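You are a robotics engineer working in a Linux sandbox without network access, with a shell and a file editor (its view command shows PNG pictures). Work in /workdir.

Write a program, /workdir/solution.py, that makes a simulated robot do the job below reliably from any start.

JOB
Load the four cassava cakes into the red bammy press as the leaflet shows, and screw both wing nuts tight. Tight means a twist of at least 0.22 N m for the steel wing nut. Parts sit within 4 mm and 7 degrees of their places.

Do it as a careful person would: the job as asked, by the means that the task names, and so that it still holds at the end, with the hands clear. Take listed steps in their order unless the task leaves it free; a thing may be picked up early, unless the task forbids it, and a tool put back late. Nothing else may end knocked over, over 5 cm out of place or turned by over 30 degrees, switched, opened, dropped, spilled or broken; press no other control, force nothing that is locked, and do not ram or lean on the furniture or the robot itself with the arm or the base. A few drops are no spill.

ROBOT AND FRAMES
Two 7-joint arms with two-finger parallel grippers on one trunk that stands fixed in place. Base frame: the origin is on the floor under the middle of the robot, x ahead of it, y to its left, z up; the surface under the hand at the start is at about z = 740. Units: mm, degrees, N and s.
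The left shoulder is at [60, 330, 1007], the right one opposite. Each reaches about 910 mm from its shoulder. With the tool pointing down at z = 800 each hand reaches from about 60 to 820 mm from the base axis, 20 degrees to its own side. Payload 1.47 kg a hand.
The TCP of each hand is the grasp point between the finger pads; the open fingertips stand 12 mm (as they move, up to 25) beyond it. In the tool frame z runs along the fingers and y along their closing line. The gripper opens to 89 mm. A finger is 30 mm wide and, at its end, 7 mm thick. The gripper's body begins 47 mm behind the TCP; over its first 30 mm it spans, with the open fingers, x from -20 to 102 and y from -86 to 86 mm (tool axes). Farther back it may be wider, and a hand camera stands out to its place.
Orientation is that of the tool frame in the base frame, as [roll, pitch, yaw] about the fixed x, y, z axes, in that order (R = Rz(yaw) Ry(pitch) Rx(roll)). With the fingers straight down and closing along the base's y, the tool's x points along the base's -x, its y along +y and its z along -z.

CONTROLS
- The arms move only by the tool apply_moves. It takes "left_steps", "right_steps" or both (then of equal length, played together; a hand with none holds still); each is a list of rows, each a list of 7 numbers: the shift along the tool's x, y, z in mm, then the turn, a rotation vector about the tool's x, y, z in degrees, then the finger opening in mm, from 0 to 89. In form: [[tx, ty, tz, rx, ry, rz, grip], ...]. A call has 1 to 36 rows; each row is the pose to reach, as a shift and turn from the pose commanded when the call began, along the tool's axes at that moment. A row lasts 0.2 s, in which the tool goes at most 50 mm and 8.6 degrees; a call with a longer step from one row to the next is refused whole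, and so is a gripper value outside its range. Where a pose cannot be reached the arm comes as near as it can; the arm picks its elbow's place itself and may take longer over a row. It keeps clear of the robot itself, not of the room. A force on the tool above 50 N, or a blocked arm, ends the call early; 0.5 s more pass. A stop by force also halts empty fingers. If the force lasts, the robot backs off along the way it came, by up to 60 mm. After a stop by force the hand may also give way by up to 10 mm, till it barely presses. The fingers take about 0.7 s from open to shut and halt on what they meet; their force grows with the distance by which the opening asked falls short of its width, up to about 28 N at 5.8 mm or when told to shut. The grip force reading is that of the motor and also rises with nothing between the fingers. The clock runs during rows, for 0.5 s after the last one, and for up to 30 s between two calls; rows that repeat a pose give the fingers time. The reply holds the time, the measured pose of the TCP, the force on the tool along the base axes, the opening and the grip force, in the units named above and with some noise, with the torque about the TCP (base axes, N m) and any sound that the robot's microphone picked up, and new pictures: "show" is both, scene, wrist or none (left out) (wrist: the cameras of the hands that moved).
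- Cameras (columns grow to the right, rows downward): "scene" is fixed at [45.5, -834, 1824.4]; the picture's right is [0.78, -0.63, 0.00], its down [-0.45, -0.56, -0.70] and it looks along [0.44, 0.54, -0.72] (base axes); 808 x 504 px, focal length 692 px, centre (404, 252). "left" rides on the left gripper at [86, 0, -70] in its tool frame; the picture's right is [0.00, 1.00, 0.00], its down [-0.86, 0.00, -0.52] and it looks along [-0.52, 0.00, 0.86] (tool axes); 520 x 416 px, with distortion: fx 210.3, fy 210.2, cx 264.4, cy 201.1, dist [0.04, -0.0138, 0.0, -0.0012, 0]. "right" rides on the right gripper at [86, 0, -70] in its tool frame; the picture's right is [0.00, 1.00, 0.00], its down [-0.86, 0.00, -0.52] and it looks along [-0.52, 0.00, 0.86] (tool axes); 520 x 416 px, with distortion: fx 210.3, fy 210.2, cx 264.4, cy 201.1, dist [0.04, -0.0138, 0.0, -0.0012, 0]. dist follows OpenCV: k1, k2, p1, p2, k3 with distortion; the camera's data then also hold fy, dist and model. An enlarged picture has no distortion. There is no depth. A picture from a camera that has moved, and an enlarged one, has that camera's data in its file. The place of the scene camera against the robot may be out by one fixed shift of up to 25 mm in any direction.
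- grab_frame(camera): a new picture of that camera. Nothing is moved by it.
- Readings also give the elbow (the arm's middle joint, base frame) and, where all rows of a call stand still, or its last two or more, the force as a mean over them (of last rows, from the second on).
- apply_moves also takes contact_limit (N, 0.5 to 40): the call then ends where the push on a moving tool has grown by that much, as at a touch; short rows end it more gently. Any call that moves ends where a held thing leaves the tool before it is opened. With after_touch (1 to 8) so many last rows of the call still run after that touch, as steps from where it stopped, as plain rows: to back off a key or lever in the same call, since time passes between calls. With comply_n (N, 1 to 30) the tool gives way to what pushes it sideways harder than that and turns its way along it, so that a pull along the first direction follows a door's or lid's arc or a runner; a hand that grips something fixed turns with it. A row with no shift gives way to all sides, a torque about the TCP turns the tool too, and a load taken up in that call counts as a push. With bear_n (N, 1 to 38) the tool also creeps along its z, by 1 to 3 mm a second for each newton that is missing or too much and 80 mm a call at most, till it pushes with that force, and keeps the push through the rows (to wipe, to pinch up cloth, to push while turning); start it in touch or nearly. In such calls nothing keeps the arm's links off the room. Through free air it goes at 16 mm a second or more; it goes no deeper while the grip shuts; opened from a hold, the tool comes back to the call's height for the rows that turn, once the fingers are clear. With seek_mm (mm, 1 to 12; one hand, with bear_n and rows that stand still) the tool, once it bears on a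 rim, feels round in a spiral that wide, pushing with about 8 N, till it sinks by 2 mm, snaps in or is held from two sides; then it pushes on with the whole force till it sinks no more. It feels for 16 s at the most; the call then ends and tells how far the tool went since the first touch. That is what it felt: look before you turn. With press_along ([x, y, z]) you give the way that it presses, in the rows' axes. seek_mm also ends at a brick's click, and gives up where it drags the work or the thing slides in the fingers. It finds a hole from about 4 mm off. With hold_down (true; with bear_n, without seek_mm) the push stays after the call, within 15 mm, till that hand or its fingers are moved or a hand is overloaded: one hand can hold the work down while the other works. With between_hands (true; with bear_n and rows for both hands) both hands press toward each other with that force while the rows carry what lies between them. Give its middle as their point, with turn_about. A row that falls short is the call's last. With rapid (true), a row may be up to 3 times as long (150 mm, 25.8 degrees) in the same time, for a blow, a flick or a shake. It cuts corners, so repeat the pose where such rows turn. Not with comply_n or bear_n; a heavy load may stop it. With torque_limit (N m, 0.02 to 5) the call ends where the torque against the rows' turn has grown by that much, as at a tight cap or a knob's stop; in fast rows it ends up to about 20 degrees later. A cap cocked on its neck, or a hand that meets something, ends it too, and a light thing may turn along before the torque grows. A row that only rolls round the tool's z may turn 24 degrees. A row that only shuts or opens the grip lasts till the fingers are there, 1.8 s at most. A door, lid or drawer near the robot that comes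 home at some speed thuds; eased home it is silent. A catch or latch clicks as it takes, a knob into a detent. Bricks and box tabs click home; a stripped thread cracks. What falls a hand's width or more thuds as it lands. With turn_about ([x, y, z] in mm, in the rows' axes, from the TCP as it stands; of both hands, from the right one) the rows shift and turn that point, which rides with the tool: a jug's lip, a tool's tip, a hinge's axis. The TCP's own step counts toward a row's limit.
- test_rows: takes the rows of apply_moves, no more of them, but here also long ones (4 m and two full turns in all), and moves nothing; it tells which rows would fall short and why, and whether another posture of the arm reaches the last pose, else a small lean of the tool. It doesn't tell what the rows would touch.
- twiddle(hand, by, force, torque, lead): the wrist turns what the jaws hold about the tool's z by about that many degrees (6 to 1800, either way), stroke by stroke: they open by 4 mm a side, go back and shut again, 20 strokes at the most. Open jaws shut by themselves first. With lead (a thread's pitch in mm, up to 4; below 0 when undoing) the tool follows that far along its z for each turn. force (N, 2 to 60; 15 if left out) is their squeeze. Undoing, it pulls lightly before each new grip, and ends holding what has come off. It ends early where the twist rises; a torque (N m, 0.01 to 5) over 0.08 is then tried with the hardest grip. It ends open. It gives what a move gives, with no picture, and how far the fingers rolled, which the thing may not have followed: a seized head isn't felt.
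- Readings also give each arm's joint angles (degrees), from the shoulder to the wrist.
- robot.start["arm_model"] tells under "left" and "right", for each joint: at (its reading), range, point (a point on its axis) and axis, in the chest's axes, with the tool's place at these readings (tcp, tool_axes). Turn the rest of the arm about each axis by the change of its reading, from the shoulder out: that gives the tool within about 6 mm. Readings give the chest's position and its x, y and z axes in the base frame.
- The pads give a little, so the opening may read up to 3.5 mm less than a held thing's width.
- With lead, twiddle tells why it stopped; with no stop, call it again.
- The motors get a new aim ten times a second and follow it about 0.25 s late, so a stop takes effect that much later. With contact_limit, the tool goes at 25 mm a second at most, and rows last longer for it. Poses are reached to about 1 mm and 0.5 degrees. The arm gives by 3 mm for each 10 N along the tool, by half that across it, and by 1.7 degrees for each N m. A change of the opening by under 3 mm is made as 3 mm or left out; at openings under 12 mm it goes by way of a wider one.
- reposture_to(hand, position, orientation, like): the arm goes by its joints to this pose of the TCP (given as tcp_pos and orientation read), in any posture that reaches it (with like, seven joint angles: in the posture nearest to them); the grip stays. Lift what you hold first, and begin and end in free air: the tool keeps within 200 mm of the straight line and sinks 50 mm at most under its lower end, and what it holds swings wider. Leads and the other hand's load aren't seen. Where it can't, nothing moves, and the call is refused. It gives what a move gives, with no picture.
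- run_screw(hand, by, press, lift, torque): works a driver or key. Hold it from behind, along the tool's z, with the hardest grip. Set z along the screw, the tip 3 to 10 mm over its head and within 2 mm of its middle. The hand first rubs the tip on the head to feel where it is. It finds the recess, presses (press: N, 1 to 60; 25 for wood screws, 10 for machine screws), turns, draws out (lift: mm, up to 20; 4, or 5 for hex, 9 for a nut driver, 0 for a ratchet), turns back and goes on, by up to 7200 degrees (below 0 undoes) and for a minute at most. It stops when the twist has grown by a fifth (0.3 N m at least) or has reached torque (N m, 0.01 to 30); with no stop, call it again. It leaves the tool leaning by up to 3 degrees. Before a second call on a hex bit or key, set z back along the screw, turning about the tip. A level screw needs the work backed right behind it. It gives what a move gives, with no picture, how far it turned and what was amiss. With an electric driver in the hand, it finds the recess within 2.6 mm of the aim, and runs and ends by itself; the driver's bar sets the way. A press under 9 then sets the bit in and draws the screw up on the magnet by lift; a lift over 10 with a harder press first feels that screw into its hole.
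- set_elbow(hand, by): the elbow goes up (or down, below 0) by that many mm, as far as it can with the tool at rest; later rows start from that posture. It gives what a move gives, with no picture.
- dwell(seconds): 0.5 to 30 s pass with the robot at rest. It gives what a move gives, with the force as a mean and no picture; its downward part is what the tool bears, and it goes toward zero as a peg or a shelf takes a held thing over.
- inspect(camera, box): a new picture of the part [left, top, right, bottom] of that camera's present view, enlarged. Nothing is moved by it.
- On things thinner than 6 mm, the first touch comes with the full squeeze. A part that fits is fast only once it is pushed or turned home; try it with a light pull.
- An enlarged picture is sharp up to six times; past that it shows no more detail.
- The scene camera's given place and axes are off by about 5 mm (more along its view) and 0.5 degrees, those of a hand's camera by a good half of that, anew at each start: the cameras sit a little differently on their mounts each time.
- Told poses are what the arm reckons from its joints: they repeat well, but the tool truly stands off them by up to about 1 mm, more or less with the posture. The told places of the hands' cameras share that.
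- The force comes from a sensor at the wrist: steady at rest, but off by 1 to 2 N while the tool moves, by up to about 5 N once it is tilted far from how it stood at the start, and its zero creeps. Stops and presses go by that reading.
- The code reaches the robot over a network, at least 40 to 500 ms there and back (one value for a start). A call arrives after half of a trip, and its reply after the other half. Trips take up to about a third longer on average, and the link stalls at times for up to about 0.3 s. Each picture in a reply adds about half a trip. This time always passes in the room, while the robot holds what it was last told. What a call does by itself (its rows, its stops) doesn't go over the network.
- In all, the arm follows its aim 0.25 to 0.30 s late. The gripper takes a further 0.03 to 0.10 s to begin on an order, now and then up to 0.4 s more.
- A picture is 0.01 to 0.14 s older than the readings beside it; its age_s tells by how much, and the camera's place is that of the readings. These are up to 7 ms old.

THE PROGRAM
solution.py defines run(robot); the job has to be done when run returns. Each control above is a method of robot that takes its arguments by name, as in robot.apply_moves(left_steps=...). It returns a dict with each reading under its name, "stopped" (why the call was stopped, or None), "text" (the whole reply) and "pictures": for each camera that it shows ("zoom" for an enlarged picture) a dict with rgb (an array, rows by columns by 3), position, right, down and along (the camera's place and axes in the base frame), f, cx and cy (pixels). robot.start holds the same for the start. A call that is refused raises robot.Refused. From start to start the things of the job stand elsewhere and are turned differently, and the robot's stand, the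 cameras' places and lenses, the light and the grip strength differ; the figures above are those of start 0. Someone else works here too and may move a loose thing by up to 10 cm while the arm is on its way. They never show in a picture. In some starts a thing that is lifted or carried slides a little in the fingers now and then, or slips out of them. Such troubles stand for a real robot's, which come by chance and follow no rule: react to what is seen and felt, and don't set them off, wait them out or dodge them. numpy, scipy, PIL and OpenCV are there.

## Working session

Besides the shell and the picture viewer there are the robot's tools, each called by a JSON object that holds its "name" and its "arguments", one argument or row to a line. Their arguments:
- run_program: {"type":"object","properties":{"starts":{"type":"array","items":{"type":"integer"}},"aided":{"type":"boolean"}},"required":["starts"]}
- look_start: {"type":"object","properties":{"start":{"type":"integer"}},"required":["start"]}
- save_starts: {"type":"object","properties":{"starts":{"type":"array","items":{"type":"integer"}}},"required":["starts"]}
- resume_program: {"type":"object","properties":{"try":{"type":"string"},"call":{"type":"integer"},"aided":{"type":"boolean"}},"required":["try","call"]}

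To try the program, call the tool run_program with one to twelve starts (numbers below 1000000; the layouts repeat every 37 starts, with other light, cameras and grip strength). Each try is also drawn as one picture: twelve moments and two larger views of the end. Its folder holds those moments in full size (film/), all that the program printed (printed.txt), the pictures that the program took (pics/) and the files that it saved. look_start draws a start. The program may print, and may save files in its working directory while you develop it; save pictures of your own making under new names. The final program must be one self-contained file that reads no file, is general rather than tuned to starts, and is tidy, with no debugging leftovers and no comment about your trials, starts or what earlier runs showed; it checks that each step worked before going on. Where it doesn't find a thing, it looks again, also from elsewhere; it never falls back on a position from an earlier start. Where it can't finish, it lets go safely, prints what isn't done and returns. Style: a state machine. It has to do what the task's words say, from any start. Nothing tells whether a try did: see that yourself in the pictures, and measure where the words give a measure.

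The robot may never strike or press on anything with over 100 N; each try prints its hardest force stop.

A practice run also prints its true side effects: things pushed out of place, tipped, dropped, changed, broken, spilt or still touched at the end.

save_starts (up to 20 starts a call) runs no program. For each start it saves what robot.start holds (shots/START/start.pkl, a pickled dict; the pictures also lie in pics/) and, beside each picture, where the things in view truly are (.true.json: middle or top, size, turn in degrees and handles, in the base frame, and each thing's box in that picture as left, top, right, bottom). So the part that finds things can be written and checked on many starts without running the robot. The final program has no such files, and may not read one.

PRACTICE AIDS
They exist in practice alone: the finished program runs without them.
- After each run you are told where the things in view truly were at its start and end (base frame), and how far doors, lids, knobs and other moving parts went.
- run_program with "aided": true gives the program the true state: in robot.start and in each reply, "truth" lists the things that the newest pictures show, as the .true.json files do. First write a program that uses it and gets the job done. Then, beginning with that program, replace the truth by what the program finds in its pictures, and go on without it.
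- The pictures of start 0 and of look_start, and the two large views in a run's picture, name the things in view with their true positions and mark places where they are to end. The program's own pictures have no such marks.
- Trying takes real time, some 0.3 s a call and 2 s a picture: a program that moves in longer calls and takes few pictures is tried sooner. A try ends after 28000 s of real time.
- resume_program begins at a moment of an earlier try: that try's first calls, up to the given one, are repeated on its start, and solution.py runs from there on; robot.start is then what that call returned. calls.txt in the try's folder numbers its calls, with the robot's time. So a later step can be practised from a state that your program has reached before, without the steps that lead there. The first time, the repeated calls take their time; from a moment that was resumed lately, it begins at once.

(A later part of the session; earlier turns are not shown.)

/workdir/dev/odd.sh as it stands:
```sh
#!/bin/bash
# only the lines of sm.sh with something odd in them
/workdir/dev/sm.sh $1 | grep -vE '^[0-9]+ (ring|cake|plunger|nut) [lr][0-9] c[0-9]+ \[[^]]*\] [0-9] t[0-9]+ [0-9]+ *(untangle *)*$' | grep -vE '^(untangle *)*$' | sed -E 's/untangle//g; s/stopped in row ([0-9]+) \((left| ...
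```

{"name": "run_program", "arguments": {
  "starts": [259,261,263,264,266,268,270,271,273,275,276,277],
  "aided": true
}}

```text
start 259: the program ran to its end; ended at 942 s after 435 calls; force stops 0; side effects: none; picture: runs/036_start259/film.png
truly, at the start (base frame, mm): press ring middle [602.0, 244.0, 758.0], turned 135.0 degrees; cassava cake middle [616.0, -384.0, 755.0], turned -90.0 degrees; wooden plunger middle [659.0, 132.0, 760.0], turned -44.0 degrees; press ring middle [437.0, 197.0, 758.0], turned -73.0 degrees; cassava cake middle [616.0, -464.0, 755.0], turned -90.0 degrees; wooden plunger middle [722.0, -33.0, 760.0], turned -78.0 degrees; press ring middle [707.0, 251.0, 758.0], turned 71.0 degrees; cassava cake middle [696.0, -384.0, 755.0], turned -90.0 degrees; wooden plunger middle [711.0, -121.0, 760.0], turned -113.0 degrees; press ring middle [498.0, 281.0, 758.0], turned -44.0 degrees; cassava cake middle [696.0, -464.0, 755.0], turned -90.0 degrees; wooden plunger middle [673.0, -193.0, 760.0], turned -79.0 degrees; press bar middle [467.0, -141.0, 749.0], turned -91.0 degrees; steel wing nut middle [728.0, 122.0, 751.0], turned -105.0 degrees; steel wing nut middle [708.0, -256.0, 751.0], turned -90.0 degrees; blue enamel tray middle [656.0, -424.0, 746.0], turned -90.0 degrees
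truly, at the end (base frame, mm): press ring middle [592.0, 29.0, 778.0], turned 115.0 degrees; cassava cake middle [595.0, -104.0, 771.0], turned -61.0 degrees; wooden plunger middle [595.0, -105.0, 802.0], turned -45.0 degrees; press ring middle [594.0, -170.0, 778.0], turned -112.0 degrees; wooden plunger middle [592.0, 29.0, 802.0], turned -68.0 degrees; press ring middle [594.0, -104.0, 778.0], turned 45.0 degrees; cassava cake middle [593.0, -169.0, 771.0], turned -71.0 degrees; wooden plunger middle [593.0, -37.0, 802.0], turned -103.0 degrees; press ring middle [593.0, -37.0, 778.0], turned -74.0 degrees; wooden plunger middle [595.0, -171.0, 802.0], turned -69.0 degrees; press bar middle [592.0, -71.0, 831.0], turned -90.0 degrees; steel wing nut middle [593.0, 82.0, 851.0], turned 161.0 degrees; steel wing nut middle [593.0, -224.0, 851.0], turned 50.0 degrees; leaflet middle [892.0, -71.0, 873.0], turned -90.0 degrees
hook 1
The press is loaded and both nuts are tight.
real 882 789 calls 435

start 261: the program ran to its end; ended at 1041 s after 516 calls; force stops 0; side effects: none; picture: runs/036_start261/film.png
truly, at the start (base frame, mm): press ring middle [418.0, 190.0, 758.0], turned -44.0 degrees; cassava cake middle [559.0, -435.0, 755.0], turned -118.0 degrees; wooden plunger middle [686.0, 30.0, 760.0], turned -91.0 degrees; press ring middle [502.0, 79.0, 758.0], turned -72.0 degrees; cassava cake middle [522.0, -506.0, 755.0], turned -118.0 degrees; wooden plunger middle [744.0, 118.0, 760.0], turned -21.0 degrees; press ring middle [573.0, 273.0, 758.0], turned -170.0 degrees; cassava cake middle [630.0, -473.0, 755.0], turned -118.0 degrees; wooden plunger middle [740.0, -115.0, 760.0], turned -59.0 degrees; press ring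 middle [681.0, 169.0, 758.0], turned 145.0 degrees; cassava cake middle [593.0, -543.0, 755.0], turned -118.0 degrees; wooden plunger middle [709.0, -286.0, 760.0], turned -95.0 degrees; press bar middle [429.0, -227.0, 749.0], turned 86.0 degrees; steel wing nut middle [759.0, 192.0, 749.0], turned -41.0 degrees; steel wing nut middle [674.0, -346.0, 751.0], turned -72.0 degrees
truly, at the end (base frame, mm): press ring middle [593.0, -174.0, 778.0], turned -86.0 degrees; wooden plunger middle [592.0, -43.0, 802.0], turned -101.0 degrees; press ring middle [594.0, -240.0, 778.0], turned -101.0 degrees; wooden plunger middle [592.0, -108.0, 802.0], turned -41.0 degrees; press ring middle [592.0, -109.0, 778.0], turned 160.0 degrees; wooden plunger middle [594.0, -173.0, 802.0], turned -59.0 degrees; press ring middle [592.0, -42.0, 778.0], turned 124.0 degrees; wooden plunger middle [595.0, -241.0, 802.0], turned -85.0 degrees; press bar middle [593.0, -142.0, 831.0], turned 90.0 degrees; steel wing nut middle [593.0, 12.0, 852.0], turned -21.0 degrees; steel wing nut middle [593.0, -294.0, 851.0], turned 0.0 degrees; leaflet middle [892.0, -141.0, 873.0], turned -90.0 degrees
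hook 0
Step 'carry' did not work out: stopped in row 16 (right hand): the held thing left the tool; the commanded pose is now the measured one
The press is loaded and both nuts are tight.
real 945 828 calls 516

start 263: the program ran to its end; ended at 1269 s after 528 calls; force stops 0; side effects: none; picture: runs/036_start263/film.png
truly, at the start (base frame, mm): press ring middle [674.0, 148.0, 758.0], turned -150.0 degrees; cassava cake middle [614.0, -441.0, 755.0], turned -106.0 degrees; wooden plunger middle [703.0, -32.0, 760.0], turned -105.0 degrees; press ring middle [597.0, 107.0, 758.0], turned 2.0 degrees; cassava cake middle [592.0, -518.0, 755.0], turned -106.0 degrees; wooden plunger middle [791.0, 86.0, 760.0], turned -172.0 degrees; press ring middle [756.0, 187.0, 758.0], turned 34.0 degrees; cassava cake middle [691.0, -463.0, 755.0], turned -106.0 degrees; wooden plunger middle [535.0, -327.0, 760.0], turned 44.0 degrees; press ring middle [658.0, 42.0, 758.0], turned -111.0 degrees; cassava cake middle [669.0, -540.0, 755.0], turned -106.0 degrees; wooden plunger middle [439.0, -351.0, 760.0], turned 64.0 degrees; press bar middle [482.0, -95.0, 749.0], turned -88.0 degrees; steel wing nut middle [539.0, 183.0, 749.0], turned -160.0 degrees; steel wing nut middle [752.0, -376.0, 751.0], turned -67.0 degrees
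truly, at the end (base frame, mm): press ring middle [628.0, -78.0, 778.0], turned 138.0 degrees; wooden plunger middle [629.0, -77.0, 802.0], turned -109.0 degrees; press ring middle [629.0, -276.0, 778.0], turned -38.0 degrees; wooden plunger middle [629.0, -145.0, 802.0], turned 168.0 degrees; press ring middle [629.0, -144.0, 778.0], turned 4.0 degrees; wooden plunger middle [629.0, -209.0, 802.0], turned 54.0 degrees; press ring middle [628.0, -209.0, 778.0], turned -129.0 degrees; wooden plunger middle [630.0, -276.0, 802.0], turned 74.0 degrees; press bar middle [628.0, -176.0, 831.0], turned -90.0 degrees; steel wing nut middle [628.0, -24.0, 851.0], turned 44.0 degrees; steel wing nut middle [628.0, -330.0, 851.0], turned -49.0 degrees; leaflet middle [927.0, -177.0, 873.0], turned -90.0 degrees; blue enamel tray middle [641.0, -491.0, 746.0], turned -106.0 degrees
hook 0
Step 'carry' did not work out: stopped in row 5 (left hand): the held thing left the tool; the commanded pose is now the measured one
The press is loaded and both nuts are tight.
real 1050 947 calls 528

start 264: the program ran to its end; ended at 1203 s after 537 calls; force stops 0; side effects: none; picture: runs/036_start264/film.png
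truly, at the start (base frame, mm): press ring middle [676.0, 221.0, 758.0], turned -105.0 degrees; cassava cake middle [627.0, -384.0, 755.0], turned -116.0 degrees; wooden plunger middle [627.0, 286.0, 760.0], turned -138.0 degrees; press ring middle [651.0, 88.0, 758.0], turned 52.0 degrees; cassava cake middle [593.0, -456.0, 755.0], turned -116.0 degrees; wooden plunger middle [775.0, 67.0, 760.0], turned -129.0 degrees; press ring middle [725.0, 125.0, 758.0], turned 136.0 degrees; cassava cake middle [700.0, -419.0, 755.0], turned -116.0 degrees; wooden plunger middle [759.0, -19.0, 760.0], turned -80.0 degrees; press ring middle [455.0, 233.0, 758.0], turned -39.0 degrees; cassava cake middle [665.0, -491.0, 755.0], turned -116.0 degrees; wooden plunger middle [735.0, -276.0, 760.0], turned -98.0 degrees; press bar middle [531.0, -95.0, 749.0], turned -88.0 degrees; steel wing nut middle [616.0, 165.0, 749.0], turned 62.0 degrees; steel wing nut middle [767.0, -342.0, 751.0], turned -91.0 degrees
truly, at the end (base frame, mm): press ring middle [665.0, -43.0, 778.0], turned -125.0 degrees; cassava cake middle [666.0, -43.0, 771.0], turned -92.0 degrees; wooden plunger middle [666.0, -43.0, 802.0], turned -168.0 degrees; press ring middle [664.0, -174.0, 778.0], turned 43.0 degrees; cassava cake middle [664.0, -239.0, 771.0], turned -91.0 degrees; wooden plunger middle [662.0, -108.0, 802.0], turned -148.0 degrees; press ring middle [662.0, -108.0, 778.0], turned 116.0 degrees; cassava cake middle [663.0, -110.0, 771.0], turned -96.0 degrees; wooden plunger middle [664.0, -240.0, 802.0], turned -109.0 degrees; press ring middle [664.0, -240.0, 778.0], turned -119.0 degrees; cassava cake middle [663.0, -174.0, 771.0], turned -85.0 degrees; wooden plunger middle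 [665.0, -174.0, 802.0], turned -88.0 degrees; press bar middle [664.0, -142.0, 831.0], turned -90.0 degrees; steel wing nut middle [664.0, 12.0, 851.0], turned 50.0 degrees; steel wing nut middle [664.0, -294.0, 851.0], turned -3.0 degrees; leaflet middle [962.0, -141.0, 873.0], turned -90.0 degrees
hook 0
Step 'fetch' did not work out: the fingers missed the ring
The press is loaded and both nuts are tight.
real 1070 941 calls 537

start 266: the program ran to its end; ended at 998 s after 476 calls; force stops 0; side effects: none; picture: runs/036_start266/film.png
truly, at the start (base frame, mm): press ring middle [644.0, 114.0, 758.0], turned -171.0 degrees; cassava cake middle [472.0, -537.0, 755.0], turned -77.0 degrees; wooden plunger middle [669.0, -101.0, 760.0], turned -88.0 degrees; press ring middle [733.0, 9.0, 758.0], turned 136.0 degrees; cassava cake middle [490.0, -615.0, 755.0], turned -77.0 degrees; wooden plunger middle [727.0, -157.0, 760.0], turned -93.0 degrees; press ring middle [577.0, 54.0, 758.0], turned 103.0 degrees; cassava cake middle [550.0, -520.0, 755.0], turned -77.0 degrees; wooden plunger middle [685.0, -231.0, 760.0], turned -64.0 degrees; press ring middle [506.0, -15.0, 758.0], turned 161.0 degrees; cassava cake middle [568.0, -598.0, 755.0], turned -77.0 degrees; wooden plunger middle [709.0, -366.0, 760.0], turned -88.0 degrees; press bar middle [385.0, -256.0, 749.0], turned 95.0 degrees; steel wing nut middle [510.0, 136.0, 749.0], turned 161.0 degrees; steel wing nut middle [704.0, -451.0, 751.0], turned -69.0 degrees; blue enamel tray middle [520.0, -567.0, 746.0], turned -77.0 degrees
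truly, at the end (base frame, mm): press ring middle [594.0, -114.0, 778.0], turned 168.0 degrees; wooden plunger middle [594.0, -246.0, 802.0], turned -99.0 degrees; press ring middle [594.0, -179.0, 778.0], turned 117.0 degrees; wooden plunger middle [593.0, -312.0, 802.0], turned -102.0 degrees; press ring middle [593.0, -246.0, 778.0], turned 73.0 degrees; cassava cake middle [594.0, -246.0, 771.0], turned -52.0 degrees; wooden plunger middle [594.0, -114.0, 802.0], turned -53.0 degrees; press ring middle [593.0, -311.0, 778.0], turned 131.0 degrees; wooden plunger middle [594.0, -179.0, 802.0], turned -68.0 degrees; press bar middle [593.0, -212.0, 831.0], turned 90.0 degrees; steel wing nut middle [593.0, -365.0, 851.0], turned -120.0 degrees; steel wing nut middle [593.0, -59.0, 851.0], turned -95.0 degrees; leaflet middle [892.0, -212.0, 873.0], turned -90.0 degrees
hook 1
The press is loaded and both nuts are tight.
real 954 840 calls 476

start 268: the program ran to its end; ended at 1112 s after 532 calls; force stops 0; side effects: none; picture: runs/036_start268/film.png
truly, at the start (base frame, mm): press ring middle [556.0, 304.0, 758.0], turned 85.0 degrees; cassava cake middle [576.0, -426.0, 755.0], turned -66.0 degrees; wooden plunger middle [508.0, 120.0, 760.0], turned -107.0 degrees; press ring middle [608.0, 234.0, 758.0], turned 50.0 degrees; cassava cake middle [609.0, -499.0, 755.0], turned -66.0 degrees; wooden plunger middle [726.0, -59.0, 760.0], turned -106.0 degrees; press ring middle [668.0, 297.0, 758.0], turned 38.0 degrees; cassava cake middle [649.0, -394.0, 755.0], turned -66.0 degrees; wooden plunger middle [520.0, -228.0, 760.0], turned 120.0 degrees; press ring middle [704.0, 78.0, 758.0], turned -157.0 degrees; cassava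 cake middle [682.0, -467.0, 755.0], turned -66.0 degrees; wooden plunger middle [704.0, -230.0, 760.0], turned -95.0 degrees; press bar middle [441.0, -100.0, 749.0], turned 74.0 degrees; steel wing nut middle [683.0, 210.0, 749.0], turned -55.0 degrees; steel wing nut middle [749.0, -318.0, 749.0], turned 107.0 degrees
truly, at the end (base frame, mm): press ring middle [629.0, -7.0, 778.0], turned 55.0 degrees; cassava cake middle [627.0, -8.0, 771.0], turned -29.0 degrees; wooden plunger middle [630.0, -72.0, 802.0], turned -127.0 degrees; press ring middle [629.0, -205.0, 778.0], turned 50.0 degrees; cassava cake middle [628.0, -205.0, 771.0], turned -41.0 degrees; wooden plunger middle [630.0, -7.0, 802.0], turned -96.0 degrees; press ring middle [629.0, -139.0, 778.0], turned 8.0 degrees; cassava cake middle [628.0, -72.0, 771.0], turned -33.0 degrees; wooden plunger middle [630.0, -205.0, 802.0], turned 119.0 degrees; press ring middle [629.0, -72.0, 778.0], turned -177.0 degrees; cassava cake middle [628.0, -140.0, 771.0], turned -29.0 degrees; wooden plunger middle [631.0, -139.0, 802.0], turned -86.0 degrees; press bar middle [628.0, -106.0, 831.0], turned 90.0 degrees; steel wing nut middle [628.0, 47.0, 851.0], turned -113.0 degrees; steel wing nut middle [628.0, -259.0, 851.0], turned 145.0 degrees; leaflet middle [929.0, -90.0, 873.0], turned -91.0 degrees
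hook 0
The press is loaded and both nuts are tight.
real 1003 893 calls 532

start 270: the program ran to its end; ended at 1088 s after 511 calls; force stops 0; side effects: none; picture: runs/036_start270/film.png
truly, at the start (base frame, mm): press ring middle [431.0, 262.0, 758.0], turned 8.0 degrees; cassava cake middle [558.0, -381.0, 755.0], turned -114.0 degrees; wooden plunger middle [799.0, 136.0, 760.0], turned 165.0 degrees; press ring middle [591.0, 166.0, 758.0], turned 109.0 degrees; cassava cake middle [526.0, -454.0, 755.0], turned -114.0 degrees; wooden plunger middle [685.0, -72.0, 760.0], turned -90.0 degrees; press ring middle [372.0, 52.0, 758.0], turned -40.0 degrees; cassava cake middle [631.0, -413.0, 755.0], turned -114.0 degrees; wooden plunger middle [681.0, -204.0, 760.0], turned -52.0 degrees; press ring middle [707.0, 74.0, 758.0], turned -95.0 degrees; cassava cake middle [599.0, -486.0, 755.0], turned -114.0 degrees; wooden plunger middle [663.0, -262.0, 760.0], turned -70.0 degrees; press bar middle [388.0, -177.0, 749.0], turned -59.0 degrees; steel wing nut middle [514.0, -105.0, 749.0], turned -6.0 degrees; steel wing nut middle [740.0, -351.0, 751.0], turned -80.0 degrees
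truly, at the end (base frame, mm): press ring middle [593.0, -42.0, 778.0], turned -23.0 degrees; cassava cake middle [593.0, -42.0, 771.0], turned -87.0 degrees; wooden plunger middle [592.0, -108.0, 802.0], turned 146.0 degrees; press ring middle [594.0, -174.0, 778.0], turned 74.0 degrees; cassava cake middle [595.0, -174.0, 771.0], turned -89.0 degrees; wooden plunger middle [595.0, -240.0, 802.0], turned -102.0 degrees; press ring middle [594.0, -240.0, 778.0], turned -80.0 degrees; cassava cake middle [593.0, -240.0, 771.0], turned -102.0 degrees; wooden plunger middle [594.0, -41.0, 802.0], turned -33.0 degrees; press ring middle [592.0, -108.0, 778.0], turned -119.0 degrees; cassava cake middle [592.0, -109.0, 771.0], turned -78.0 degrees; wooden plunger middle [595.0, -175.0, 802.0], turned -61.0 degrees; press bar middle [594.0, -141.0, 831.0], turned -90.0 degrees; steel wing nut middle [593.0, 12.0, 851.0], turned -68.0 degrees; steel wing nut middle [593.0, -294.0, 851.0], turned 29.0 degrees; leaflet middle [894.0, -140.0, 873.0], turned -91.0 degrees
hook 0
Step 'carry' did not work out: stopped in row 4 (left hand): the held thing left the tool; the commanded pose is now the measured one
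The press is loaded and both nuts are tight.
real 1001 866 calls 511

start 271: the program ran to its end; ended at 1070 s after 512 calls; force stops 0; side effects: none; picture: runs/036_start271/film.png
truly, at the start (base frame, mm): press ring middle [463.0, 174.0, 758.0], turned 41.0 degrees; cassava cake middle [529.0, -509.0, 755.0], turned -109.0 degrees; wooden plunger middle [664.0, -49.0, 760.0], turned -81.0 degrees; press ring middle [441.0, 62.0, 758.0], turned -56.0 degrees; cassava cake middle [504.0, -585.0, 755.0], turned -109.0 degrees; wooden plunger middle [675.0, -151.0, 760.0], turned -62.0 degrees; press ring middle [666.0, 145.0, 758.0], turned -111.0 degrees; cassava cake middle [605.0, -534.0, 755.0], turned -109.0 degrees; wooden plunger middle [721.0, -240.0, 760.0], turned -70.0 degrees; press ring middle [626.0, 40.0, 758.0], turned -43.0 degrees; cassava cake middle [579.0, -610.0, 755.0], turned -109.0 degrees; wooden plunger middle [669.0, -313.0, 760.0], turned -78.0 degrees; press bar middle [465.0, -233.0, 749.0], turned -100.0 degrees; steel wing nut middle [717.0, -4.0, 749.0], turned 65.0 degrees; steel wing nut middle [718.0, -396.0, 751.0], turned -82.0 degrees
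truly, at the end (base frame, mm): 
hook 0
Step 'carry' did not work out: stopped in row 9 (left hand): the held thing left the tool; the commanded pose is now the measured one
Step 'set_in' did not work out: the ring does not go in
The press is loaded and both nuts are tight.
real 991 905 calls 512

start 273: the program ran to its end; ended at 1196 s after 487 calls; force stops 0; side effects: none; picture: runs/036_start273/film.png
truly, at the start (base frame, mm): press ring middle [713.0, 216.0, 758.0], turned -165.0 degrees; cassava cake middle [570.0, -549.0, 755.0], turned -73.0 degrees; wooden plunger middle [536.0, 49.0, 760.0], turned 29.0 degrees; press ring middle [402.0, 27.0, 758.0], turned 123.0 degrees; cassava cake middle [593.0, -625.0, 755.0], turned -73.0 degrees; wooden plunger middle [667.0, -91.0, 760.0], turned -104.0 degrees; press ring middle [554.0, 149.0, 758.0], turned -126.0 degrees; cassava cake middle [647.0, -526.0, 755.0], turned -73.0 degrees; wooden plunger middle [700.0, -243.0, 760.0], turned -60.0 degrees; press ring middle [702.0, 23.0, 758.0], turned -84.0 degrees; cassava cake middle [670.0, -602.0, 755.0], turned -73.0 degrees; wooden plunger middle [676.0, -334.0, 760.0], turned -121.0 degrees; press bar middle [439.0, -228.0, 749.0], turned 65.0 degrees; steel wing nut middle [768.0, 100.0, 749.0], turned 128.0 degrees; steel wing nut middle [495.0, -471.0, 749.0], turned -128.0 degrees
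truly, at the end (base frame, mm): press ring middle [594.0, -112.0, 778.0], turned 166.0 degrees; wooden plunger middle [594.0, -112.0, 802.0], turned 10.0 degrees; press ring middle [594.0, -179.0, 778.0], turned 93.0 degrees; wooden plunger middle [594.0, -245.0, 802.0], turned -113.0 degrees; press ring middle [594.0, -311.0, 778.0], turned -166.0 degrees; cassava cake middle [594.0, -312.0, 771.0], turned -59.0 degrees; wooden plunger middle [594.0, -178.0, 802.0], turned -49.0 degrees; press ring middle [593.0, -245.0, 778.0], turned -65.0 degrees; wooden plunger middle [595.0, -311.0, 802.0], turned -121.0 degrees; press bar middle [594.0, -211.0, 831.0], turned 90.0 degrees; steel wing nut middle [593.0, -365.0, 851.0], turned 153.0 degrees; steel wing nut middle [593.0, -59.0, 852.0], turned -31.0 degrees; leaflet middle [892.0, -212.0, 873.0], turned -90.0 degrees
hook 2
Step 'fetch' did not work out: the fingers missed the nut
The press is loaded and both nuts are tight.
real 1003 896 calls 487

start 275: the program ran to its end; ended at 1078 s after 472 calls; force stops 0; side effects: none; picture: runs/036_start275/film.png
truly, at the start (base frame, mm): press ring middle [616.0, 221.0, 758.0], turned -129.0 degrees; cassava cake middle [539.0, -430.0, 755.0], turned -90.0 degrees; wooden plunger middle [716.0, 129.0, 760.0], turned -85.0 degrees; press ring middle [627.0, 102.0, 758.0], turned -137.0 degrees; cassava cake middle [539.0, -510.0, 755.0], turned -90.0 degrees; wooden plunger middle [758.0, -49.0, 760.0], turned -114.0 degrees; press ring middle [722.0, 269.0, 758.0], turned 44.0 degrees; cassava cake middle [619.0, -430.0, 755.0], turned -90.0 degrees; wooden plunger middle [741.0, -177.0, 760.0], turned -52.0 degrees; press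 ring middle [545.0, 167.0, 758.0], turned 44.0 degrees; cassava cake middle [619.0, -510.0, 755.0], turned -90.0 degrees; wooden plunger middle [778.0, -266.0, 760.0], turned -104.0 degrees; press bar middle [451.0, -42.0, 749.0], turned -101.0 degrees; steel wing nut middle [776.0, 64.0, 751.0], turned -115.0 degrees; steel wing nut middle [778.0, -409.0, 749.0], turned -83.0 degrees
truly, at the end (base frame, mm): press ring middle [663.0, -43.0, 778.0], turned -149.0 degrees; wooden plunger middle [664.0, -43.0, 802.0], turned -96.0 degrees; press ring middle [662.0, -240.0, 778.0], turned 175.0 degrees; wooden plunger middle [662.0, -240.0, 802.0], turned -135.0 degrees; press ring middle [663.0, -109.0, 778.0], turned 13.0 degrees; wooden plunger middle [663.0, -109.0, 802.0], turned -41.0 degrees; press ring middle [665.0, -174.0, 778.0], turned -7.0 degrees; wooden plunger middle [666.0, -174.0, 802.0], turned -95.0 degrees; press bar middle [664.0, -142.0, 831.0], turned -90.0 degrees; steel wing nut middle [664.0, 12.0, 851.0], turned 134.0 degrees; steel wing nut middle [664.0, -294.0, 851.0], turned -46.0 degrees; leaflet middle [962.0, -141.0, 873.0], turned -90.0 degrees
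hook 3
Step 'set_in' did not work out: the cake does not go in
Step 'carry' did not work out: stopped in row 11 (right hand): the held thing left the tool; the commanded pose is now the measured one
The press is loaded and both nuts are tight.
real 970 885 calls 472

start 276: the program ran to its end; ended at 1067 s after 519 calls; force stops 0; side effects: none; picture: runs/036_start276/film.png
truly, at the start (base frame, mm): press ring middle [710.0, 321.0, 758.0], turned 110.0 degrees; cassava cake middle [504.0, -376.0, 755.0], turned -124.0 degrees; wooden plunger middle [569.0, 94.0, 760.0], turned -120.0 degrees; press ring middle [655.0, 185.0, 758.0], turned -64.0 degrees; cassava cake middle [459.0, -442.0, 755.0], turned -124.0 degrees; wooden plunger middle [645.0, 67.0, 760.0], turned 145.0 degrees; press ring middle [748.0, 244.0, 758.0], turned 138.0 degrees; cassava cake middle [570.0, -421.0, 755.0], turned -124.0 degrees; wooden plunger middle [664.0, -202.0, 760.0], turned -102.0 degrees; press ring middle [452.0, 48.0, 758.0], turned 125.0 degrees; cassava cake middle [525.0, -487.0, 755.0], turned -124.0 degrees; wooden plunger middle [702.0, -261.0, 760.0], turned -91.0 degrees; press bar middle [412.0, -185.0, 749.0], turned -116.0 degrees; steel wing nut middle [507.0, 264.0, 749.0], turned -31.0 degrees; steel wing nut middle [685.0, -329.0, 749.0], turned 128.0 degrees; blue enamel tray middle [514.0, -431.0, 746.0], turned -124.0 degrees
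truly, at the end (base frame, mm): press ring middle [593.0, -175.0, 778.0], turned 71.0 degrees; cassava cake middle [594.0, -109.0, 771.0], turned -96.0 degrees; wooden plunger middle [594.0, -241.0, 802.0], turned -150.0 degrees; press ring middle [592.0, -43.0, 778.0], turned -84.0 degrees; wooden plunger middle [594.0, -108.0, 802.0], turned 136.0 degrees; press ring middle [593.0, -108.0, 778.0], turned 108.0 degrees; wooden plunger middle [593.0, -175.0, 802.0], turned -102.0 degrees; press ring middle [593.0, -240.0, 778.0], turned 95.0 degrees; wooden plunger middle [592.0, -42.0, 802.0], turned -77.0 degrees; press bar middle [593.0, -142.0, 831.0], turned -90.0 degrees; steel wing nut middle [593.0, 12.0, 851.0], turned 113.0 degrees; steel wing nut middle [593.0, -294.0, 852.0], turned 51.0 degrees; leaflet middle [892.0, -141.0, 873.0], turned -90.0 degrees; blue enamel tray middle [514.0, -431.0, 746.0], turned -124.0 degrees
hook 0
The press is loaded and both nuts are tight.
real 982 896 calls 519

start 277: the program ran to its end; ended at 1125 s after 471 calls; force stops 0; side effects: none; picture: runs/036_start277/film.png
truly, at the start (base frame, mm): press ring middle [466.0, 146.0, 758.0], turned 145.0 degrees; cassava cake middle [531.0, -505.0, 755.0], turned -72.0 degrees; wooden plunger middle [634.0, 148.0, 760.0], turned 153.0 degrees; press ring middle [585.0, 25.0, 758.0], turned -99.0 degrees; cassava cake middle [555.0, -581.0, 755.0], turned -72.0 degrees; wooden plunger middle [700.0, -94.0, 760.0], turned -70.0 degrees; press ring middle [733.0, 14.0, 758.0], turned -43.0 degrees; cassava cake middle [607.0, -480.0, 755.0], turned -72.0 degrees; wooden plunger middle [669.0, -182.0, 760.0], turned -86.0 degrees; press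 ring middle [762.0, 111.0, 758.0], turned 3.0 degrees; cassava cake middle [631.0, -556.0, 755.0], turned -72.0 degrees; wooden plunger middle [689.0, -341.0, 760.0], turned -78.0 degrees; press bar middle [406.0, -250.0, 749.0], turned -87.0 degrees; steel wing nut middle [489.0, -68.0, 749.0], turned -31.0 degrees; steel wing nut middle [734.0, -418.0, 751.0], turned -61.0 degrees
truly, at the end (base frame, mm): press ring middle [593.0, -246.0, 778.0], turned 105.0 degrees; wooden plunger middle [594.0, -115.0, 802.0], turned 133.0 degrees; press ring middle [593.0, -179.0, 778.0], turned -120.0 degrees; wooden plunger middle [594.0, -312.0, 802.0], turned -90.0 degrees; press ring middle [594.0, -311.0, 778.0], turned -105.0 degrees; wooden plunger middle [593.0, -179.0, 802.0], turned -86.0 degrees; press ring middle [593.0, -114.0, 778.0], turned -19.0 degrees; wooden plunger middle [593.0, -245.0, 802.0], turned -70.0 degrees; press bar middle [593.0, -212.0, 831.0], turned -90.0 degrees; steel wing nut middle [593.0, -59.0, 851.0], turned 151.0 degrees; steel wing nut middle [593.0, -365.0, 852.0], turned 104.0 degrees; leaflet middle [892.0, -206.0, 873.0], turned -91.0 degrees; blue enamel tray middle [581.0, -530.0, 746.0], turned -72.0 degrees
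hook 3
Step 'fetch' did not work out: the fingers missed the ring
The press is loaded and both nuts are tight.
real 1019 909 calls 471
```

```bash
cd /workdir; dev/odd.sh 036 | grep -v "^$" | sed -E 's/turn@[0-9]+:[-0-9/]+[FT] ?//g; s/@[0-9]+ (stud|wiggled)[^;]*;//g' | grep -vE '^[0-9]+ (missing \[\]|bar r0 c[0-9]+ \[[^]]*\] 0 t0 0 *(slot@[0-9]+:bar0,0.[67][0-9]?)?) *$' | grep -vE '^[0-9]+ nut [lr]N c[0-9]+ \[[^]]*\] [0-9]+ t[0-9]+ [0-9]+ held[^ ]* @[0-9]+ set down[^;]*; *$' | cut -c1-330
```

```text
== /workdir/runs/036_start259
68 ring l1 c15 [707 250 758 ] 0 t5 5 held@76:0.91,[0, 0, 5],0.6 
95 cake r1 c16 [616 -383 755 ] 0 t0 0 slot@111:cake1,0.79 NUDGE@111 @116 nudged: height -0.3; 
118 cake r0 c16 [696 -384 755 ] 0 t0 0 slot@137:cake0,0.75 NUDGE@137 @143 nudged: height -1.0; 
259 nut r0 c4 [707 -256 751 ] 0 t0 0 sought:@269[-0.1, 0.0, -0.7] 
272 nut l1 c7 [728 121 751 ] 0 t10 10 sought:@286[-0.5, 0.0, -0.1] REVIEW@432 slot@435:bar0,0.74
== /workdir/runs/036_start261
51 ring l2 c15 [575 274 758 ] 0 t5 5 pick@55:[-3, 0, 0] 
67 ring r0 c13 [503 79 758 ] 0 t0 0 tgt@76:0.91,[2.3, -0.1, -0.3] @84 TROUBLE forced booking 1; 
84 cake r1 c16 [560 -435 755 ] 0 t0 0 tgt@95:0.28,[1.6, 1.8, 0.3] @95 new goal (None, array([411.7 , 68.95, 773.63]), 2); @99 set down: left 0.3; 
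175 cake r0 c16 [522 -506 755 ] 0 t0 0 @183 TROUBLE LEFT r16; held@184:0.29,[-17, 2, -4],24.8 SEARCH@186 tgt@188:0.58,[0.1, -0.0, 0.1] slot@188:cake0,0.38 slot@188:cake1,0.17 
188 missing ['cake'] slot@190:cake0,0.44 slot@190:cake1,0.32 
190 missing ['cake'] slot@192:cake0,0.29 slot@192:cake1,0.44 
192 missing ['cake'] 
252 plunger l2 c20 [747 119 760 ] 0 t10 10 pick@255:[-4, -1, 0] tgt@260:0.83,[-2.0, 0.3, 0.3] 
267 plunger l3 c19 [684 30 760 ] 0 t10 10 tgt@274:0.83,[-2.1, -0.3, 0.3] 
301 nut lN c65 [749 188 749 ] 87 t5 58 
304 nut lN c47 [757 192 749] 90 t10 58 held@313:0.87,[-2, 1, 2],20.9 @315 set down: left 0.6; SEARCH@318 slot@320:nut0,0.0 slot@320:nut1,0.0 
320 missing ['nut'] slot@322:nut0,0.0 slot@322:nut1,0.2 
322 missing ['nut'] slot@324:nut0,0.0 slot@324:nut1,0.0 
324 missing ['nut'] 
324 nut l1 c1 [597 160 751 ] 0 t0 0 sought:@336[-0.1, -0.4, -0.1] 
359 nut r0 c32 [670 -335 759] 15 t20 31 pick@361:[-3, -16, -7] 
361 nut r0 c5 [674 -346 751 ] 0 t0 0 sought:@373[0.1, 0.2, -0.6] REVIEW@513
== /workdir/runs/036_start263
62 ring r0 c13 [595 107 758 ] 0 t5 5 @79 TROUBLE forced booking 1; 
79 cake r1 c16 [614 -440 755 ] 0 t0 0 tgt@88:0.26,[-0.7, 0.9, -0.5] @88 new goal (None, array([356.05, -25.57, 773.25]), 2); @92 set down: left 0.5; SEARCH@96 
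98 missing ['ring', 'cake'] 
100 missing ['ring', 'cake'] 
102 missing ['ring', 'cake'] 
139 cake r2 c16 [691 -462 755 ] 0 t0 0 slot@157:cake2,0.57 NUDGE@157 @164 nudged: height -1.2; 
300 nut r0 c10 [751 -375 751 ] 0 t0 0 sought:@314[0.9, 0.4, -1.3] 
318 nut lN c42 [539 182 749 ] 89 t5 58 @327 TROUBLE LEFT r5; SEARCH@329 slot@331:nut1,0.0 
331 nut lN c154 [533 194 747] 122 t38 58 held@338:0.94,[-3, -1, 2],26.0 @340 set down: left -0.1; 
343 nut l1 c5 [542 183 751 ] 0 t0 0 lowered:@355[0.3, -0.2, 2.4] sought:@356[0.7, 1.3, -0.3] REVIEW@526 slot@528:bar0,0.69
== /workdir/runs/036_start264
66 ring r0 c16 [452 232 758 ] 0 t0 0 @75 TROUBLE the fingers missed the ring; SEARCH@77 slot@79:ring0,0.0 slot@79:ring1,0.0 
79 ring r0 c21 [483 305 758 ] 0 t20 20 lowered:@91[0.2, -0.6, 7.0] sought:@92[-0.5, -1.9, -0.7] @95 TROUBLE forced booking 1; 
95 cake r3 c17 [626 -382 755 ] 0 t0 0 tgt@104:0.88,[1.2, 2.6, 0.3] 
113 cake r0 c16 [592 -454 755 ] 0 t0 0 tgt@131:0.89,[0.6, 2.0, 0.4] 
131 cake r1 c16 [699 -416 755 ] 0 t0 0 tgt@140:0.27,[1.1, -0.5, -0.0] @140 new goal (None, array([391.3 , -81.31, 773.17]), 2); @144 set down: left 0.0; 
218 plunger l3 c20 [624 286 760 ] 0 t10 10 tgt@227:0.84,[-1.1, -2.4, 0.7] 
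297 nut r0 c6 [767 -340 751 ] 0 t5 5 sought:@307[-0.9, 0.0, -1.1] 
310 nut lN c42 [614 164 748] 92 t5 58 held@318:0.88,[0, 2, 0],26.2 @320 set down: left 0.2; 
323 nut l1 c9 [606 162 751 ] 0 t0 0 sought:@339[-0.3, -0.5, -0.2] slot@343:nut1,0.32 SEARCH@343 slot@345:nut1,0.32 
345 missing ['nut'] slot@348:nut1,0.28 
348 nut rN c162 [658 -18 849] 122 t30 58 held@356:0.89,[1, 0, 1],34.5 @358 set down: left 0.3; 
361 nut l1 c7 [485 -76 751 ] 0 t0 0 tgt@373:0.86,[-0.7, -2.4, 0.1] sought:@379[-0.8, 0.2, -0.2] REVIEW@535 slot@537:bar0,0.62
== /workdir/runs/036_start266
154 cake r2 c17 [490 -615 755 ] 0 t0 0 tgt@164:0.85,[2.2, 0.1, 0.5] 
251 nut r1 c4 [705 -451 751 ] 0 t0 0 sought:@264[0.5, 0.6, -0.5] 
267 nut lN c39 [509 136 749 ] 88 t5 58 held@276:0.88,[-1, -1, 0],26.3 @278 set down: left -0.1; 
281 nut r0 c5 [535 82 751 ] 0 t0 0 sought:@295[0.4, 0.4, -1.5] REVIEW@474
== /workdir/runs/036_start268
34 ring l2 c13 [706 77 758 ] 0 t5 5 pick@36:[-4, 1, 0] 
49 ring l3 c14 [560 302 758 ] 0 t0 0 pick@51:[-5, 2, 0] 
61 ring l1 c19 [672 295 758 ] 0 t10 10 pick@64:[-5, 2, 0] @74 TROUBLE forced booking 0; 
74 cake r0 c16 [610 -500 755 ] 0 t0 0 tgt@85:0.27,[2.0, 1.7, -0.3] @85 new goal (None, array([356.63, 43.78, 773.34]), 2); @89 set down: left 0.6; 
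117 ring l0 c25 [612 235 758 ] 0 t20 20 pick@121:[-5, 0, 0] 
133 cake r1 c16 [684 -467 755 ] 0 t0 0 slot@149:cake1,0.6 NUDGE@149 @152 nudged: height -1.2; 
154 cake r2 c16 [650 -394 755 ] 0 t0 0 tgt@163:0.84,[2.1, -0.5, -0.1] 
172 cake r0 c16 [361 43 751 ] 0 t0 0 tgt@183:0.84,[2.1, -1.3, -0.1] 
192 cake r3 c16 [576 -426 755 ] 0 t0 0 tgt@202:0.89,[2.2, -0.5, -0.0] 
210 plunger r3 c20 [731 -56 760 ] 0 t10 10 pick@212:[-5, -3, 0] 
226 plunger r2 c20 [511 122 760 ] 0 t5 5 pick@228:[-2, -3, 0] 
284 nut lN c41 [682 210 748] 91 t5 58 held@292:0.82,[-1, 1, 1],25.8 @294 set down: left 0.4; 
297 nut l1 c4 [634 196 751 ] 0 t0 0 tgt@305:0.93,[-2.1, 0.6, -0.1] sought:@309[-0.2, -0.3, -1.3] 
312 nut rN c69 [748 -318 748] 91 t0 58 held@320:0.87,[-1, 1, 1],31.7 @322 set down: left 0.0; 
325 nut r0 c4 [455 -168 751 ] 0 t0 0 sought:@338[0.7, 0.2, -0.9] REVIEW@529 slot@532:bar0,0.69
== /workdir/runs/036_start270
34 ring l3 c13 [592 165 758 ] 0 t0 0 pick@36:[0, 0, 0]False 
36 ring l3 c13 [433 262 758 ] 0 t0 0 pick@38:[-4, -2, 0] 
51 ring l2 c15 [708 75 758 ] 0 t5 5 pick@54:[-3, -1, 0] 
70 ring r0 c13 [373 52 758 ] 0 t0 0 tgt@79:0.9,[2.2, 0.6, -0.2] @84 TROUBLE forced booking 1; 
84 cake r1 c17 [559 -380 755 ] 0 t0 0 tgt@94:0.3,[0.3, 2.5, -0.5] @94 new goal (None, array([411.01, 39.02, 773.5 ]), 2); @98 set down: left 0.3; SEARCH@102 
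104 missing ['cake'] 
106 missing ['cake'] 
108 missing ['cake'] 
197 plunger r1 c19 [665 -261 760 ] 0 t10 10 pick@199:[-3, 0, 0] 
250 bar r0 c22 [394 -187 749 ] 0 t0 0   pick@257:[-8, 12, 0]  slot@271:bar0,0.71 
271 nut r0 c13 [741 -352 751 ] 0 t0 0 sought:@283[0.7, 0.6, -1.3] 
286 nut lN c139 [513 -106 749] 90 t5 32 held@296:0.83,[0, -2, 0],121.5 @298 set down: left 0.1; 
301 nut lN c109 [414 -76 748] 91 t5 59 @310 TROUBLE LEFT r4; SEARCH@312 slot@314:nut1,0.0 
314 nut lN c110 [403 -79 748] 91 t5 59 held@321:0.89,[-2, 0, 2],30.3 @323 set down: left 0.4; 
326 nut r1 c1 [416 -75 751 ] 0 t0 0 sought:@337[-0.5, -0.5, -0.8] REVIEW@509
== /workdir/runs/036_start271
33 ring l3 c15 [666 146 758 ] 0 t5 5 @44 TROUBLE LEFT r9; SEARCH@46 slot@48:ring0,0.0 slot@48:ring1,0.0 slot@48:ring2,0.0 slot@48:ring3,0.0 
63 ring r0 c13 [626 40 758 ] 0 t0 0 held@73:0.94,[0, 0, 7],0.5 
79 ring r2 c13 [442 61 758 ] 0 t0 0 lowered:@89[0.9, 0.2, 5.3] sought:@90[-1.0, -1.0, 5.5] @90 TROUBLE the ring does not go in; held@93:0.92,[0, 0, 5],0.5 @98 TROUBLE forced booking 1; 
116 cake r1 c16 [604 -534 755 ] 0 t0 0 tgt@125:0.26,[-0.6, 0.5, 0.5] @125 new goal (None, array([563.18, 89.55, 772.72]), 2); @129 set down: left 0.2; 
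242 plunger r0 c19 [677 -148 760 ] 0 t10 10 pick@244:[-1, -3, 0] 
282 bar r0 c20 [466 -232 749 ] 0 t0 0   lowered:@297[0.3, 0.7, 2.2]  slot@302:bar0,0.71 
302 nut r1 c12 [718 -396 751 ] 0 t0 0 sought:@316[-0.0, 0.4, -0.1] 
320 nut lN c101 [717 -4 749 ] 90 t10 10 
324 nut lN c79 [717 -3 749] 90 t10 22 held@332:0.88,[-1, -1, 1],121.2 @334 set down: left 0.2; 
337 nut lN c114 [594 93 748 ] 91 t5 59 held@344:0.81,[-2, 0, 0],30.5 @346 set down: left 0.0; 
349 nut r0 c6 [598 84 751 ] 0 t0 0 sought:@362[0.5, 0.1, -0.9] REVIEW@510
== /workdir/runs/036_start273
34 ring l3 c15 [713 215 758 ] 0 t5 5 lowered:@44[0.1, -0.1, 7.2] sought:@45[-0.2, 0.9, 0.1] 
78 ring r1 c19 [701 23 758 ] 0 t10 10 lowered:@92[-0.5, -0.2, 7.5] sought:@93[0.4, 1.5, 0.6] 
135 cake r3 c16 [593 -625 755 ] 0 t0 0 slot@153:cake3,0.72 NUDGE@153 @159 nudged: height -0.4; 
228 bar r0 c19 [438 -227 749 ] 0 t0 0   lowered:@241[0.2, 0.5, 2.3]  slot@246:bar0,0.72 
246 nut rN c49 [495 -471 748] 89 t5 58 @252 TROUBLE the fingers missed the nut; SEARCH@254 slot@256:nut0,0.0 slot@256:nut1,0.0 
256 nut lN c76 [767 100 748] 90 t30 2 held@266:0.73,[0, 1, 1],121.0 @268 set down: left 0.0; 
271 nut rN c51 [489 -397 748] 90 t5 58 
274 nut rN c125 [489 -397 748] 91 t0 61 held@284:0.9,[-1, 0, 2],28.8 @286 set down: left 0.2; 
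289 nut l1 c0 [417 -91 751 ] 0 t0 0 sought:@304[0.1, 0.3, -0.1] 
307 nut lN c150 [594 88 747] 122 t30 58 held@315:0.91,[-1, 0, 0],33.2 @317 set down: left 0.5; 
320 nut r0 c2 [597 86 751 ] 0 t0 0 sought:@335[-1.0, -0.1, -1.2] REVIEW@485
== /workdir/runs/036_start275
101 cake r2 c16 [619 -429 755 ] 0 t0 0 held@110:0.88,[1, 0, 5],1.8 lowered:@115[0.1, 0.0, 9.0] @115 TROUBLE the cake does not go in; held@116:0.53,[9, 0, -4],17.9 SEARCH@118 slot@120:cake0,0.43 slot@120:cake1,0.38 slot@120:cake3,0.6 
252 nut l1 c12 [777 64 751 ] 0 t20 20 tgt@261:0.46,[2.6, -3.5, -0.0] sought:@267[-0.8, -0.3, -1.4] 
271 nut rN c57 [778 -410 749] 93 t10 58 @283 TROUBLE LEFT r11; SEARCH@285 slot@287:nut0,0.0 
287 nut r0 c39 [848 -426 751] 0 t30 30 sought:@300[-0.1, -0.1, -0.0] REVIEW@470 slot@472:bar0,0.61
== /workdir/runs/036_start276
70 ring r0 c13 [453 48 758 ] 0 t0 0 @84 TROUBLE forced booking 1; 
84 cake r2 c16 [504 -376 755 ] 0 t0 0 slot@102:cake2,0.7 NUDGE@102 @108 nudged: height -0.6; 
130 cake r1 c16 [458 -441 755 ] 0 t0 0 tgt@139:0.26,[0.8, 3.9, 0.3] @139 new goal (None, array([354.41, -18.89, 774.36]), 2); @143 set down: left 0.4; 
232 plunger r0 c19 [569 97 760 ] 0 t5 5 pick@234:[0, -4, 0] 
257 plunger l2 c19 [645 71 760 ] 0 t10 10 held@265:0.76,[-2, -1, 14],2.8 
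289 nut lN c40 [507 265 749 ] 91 t5 58 held@297:0.91,[-2, 0, 0],25.6 @299 set down: left 0.4; 
302 nut l1 c4 [540 161 751 ] 0 t0 0 lowered:@316[0.5, 0.5, 1.9] sought:@317[-0.8, -0.6, -0.1] 
320 nut rN c45 [685 -328 748] 91 t5 58 held@328:0.9,[0, 0, 1],27.1 @330 set down: left 0.4; 
333 nut r0 c4 [418 -112 751 ] 0 t0 0 held@341:0.88,[-1, 0, 3],1.3 sought:@345[0.2, 0.3, -1.0] REVIEW@517
== /workdir/runs/036_start277
78 ring l3 c20 [761 110 758 ] 0 t10 10 @86 TROUBLE the fingers missed the ring; SEARCH@88 slot@90:ring3,0.0 
258 nut r0 c4 [732 -418 751 ] 0 t0 0 lowered:@269[-0.3, -0.1, 1.5] sought:@270[1.4, 0.8, -1.5] 
273 nut lN c34 [488 -67 749] 89 t5 58 held@284:0.79,[-2, 0, 2],26.4 @286 set down: left -0.6; 
289 nut l1 c0 [420 -89 751 ] 0 t0 0 sought:@302[0.2, 0.7, -0.4] REVIEW@469 slot@471:bar0,0.69
```

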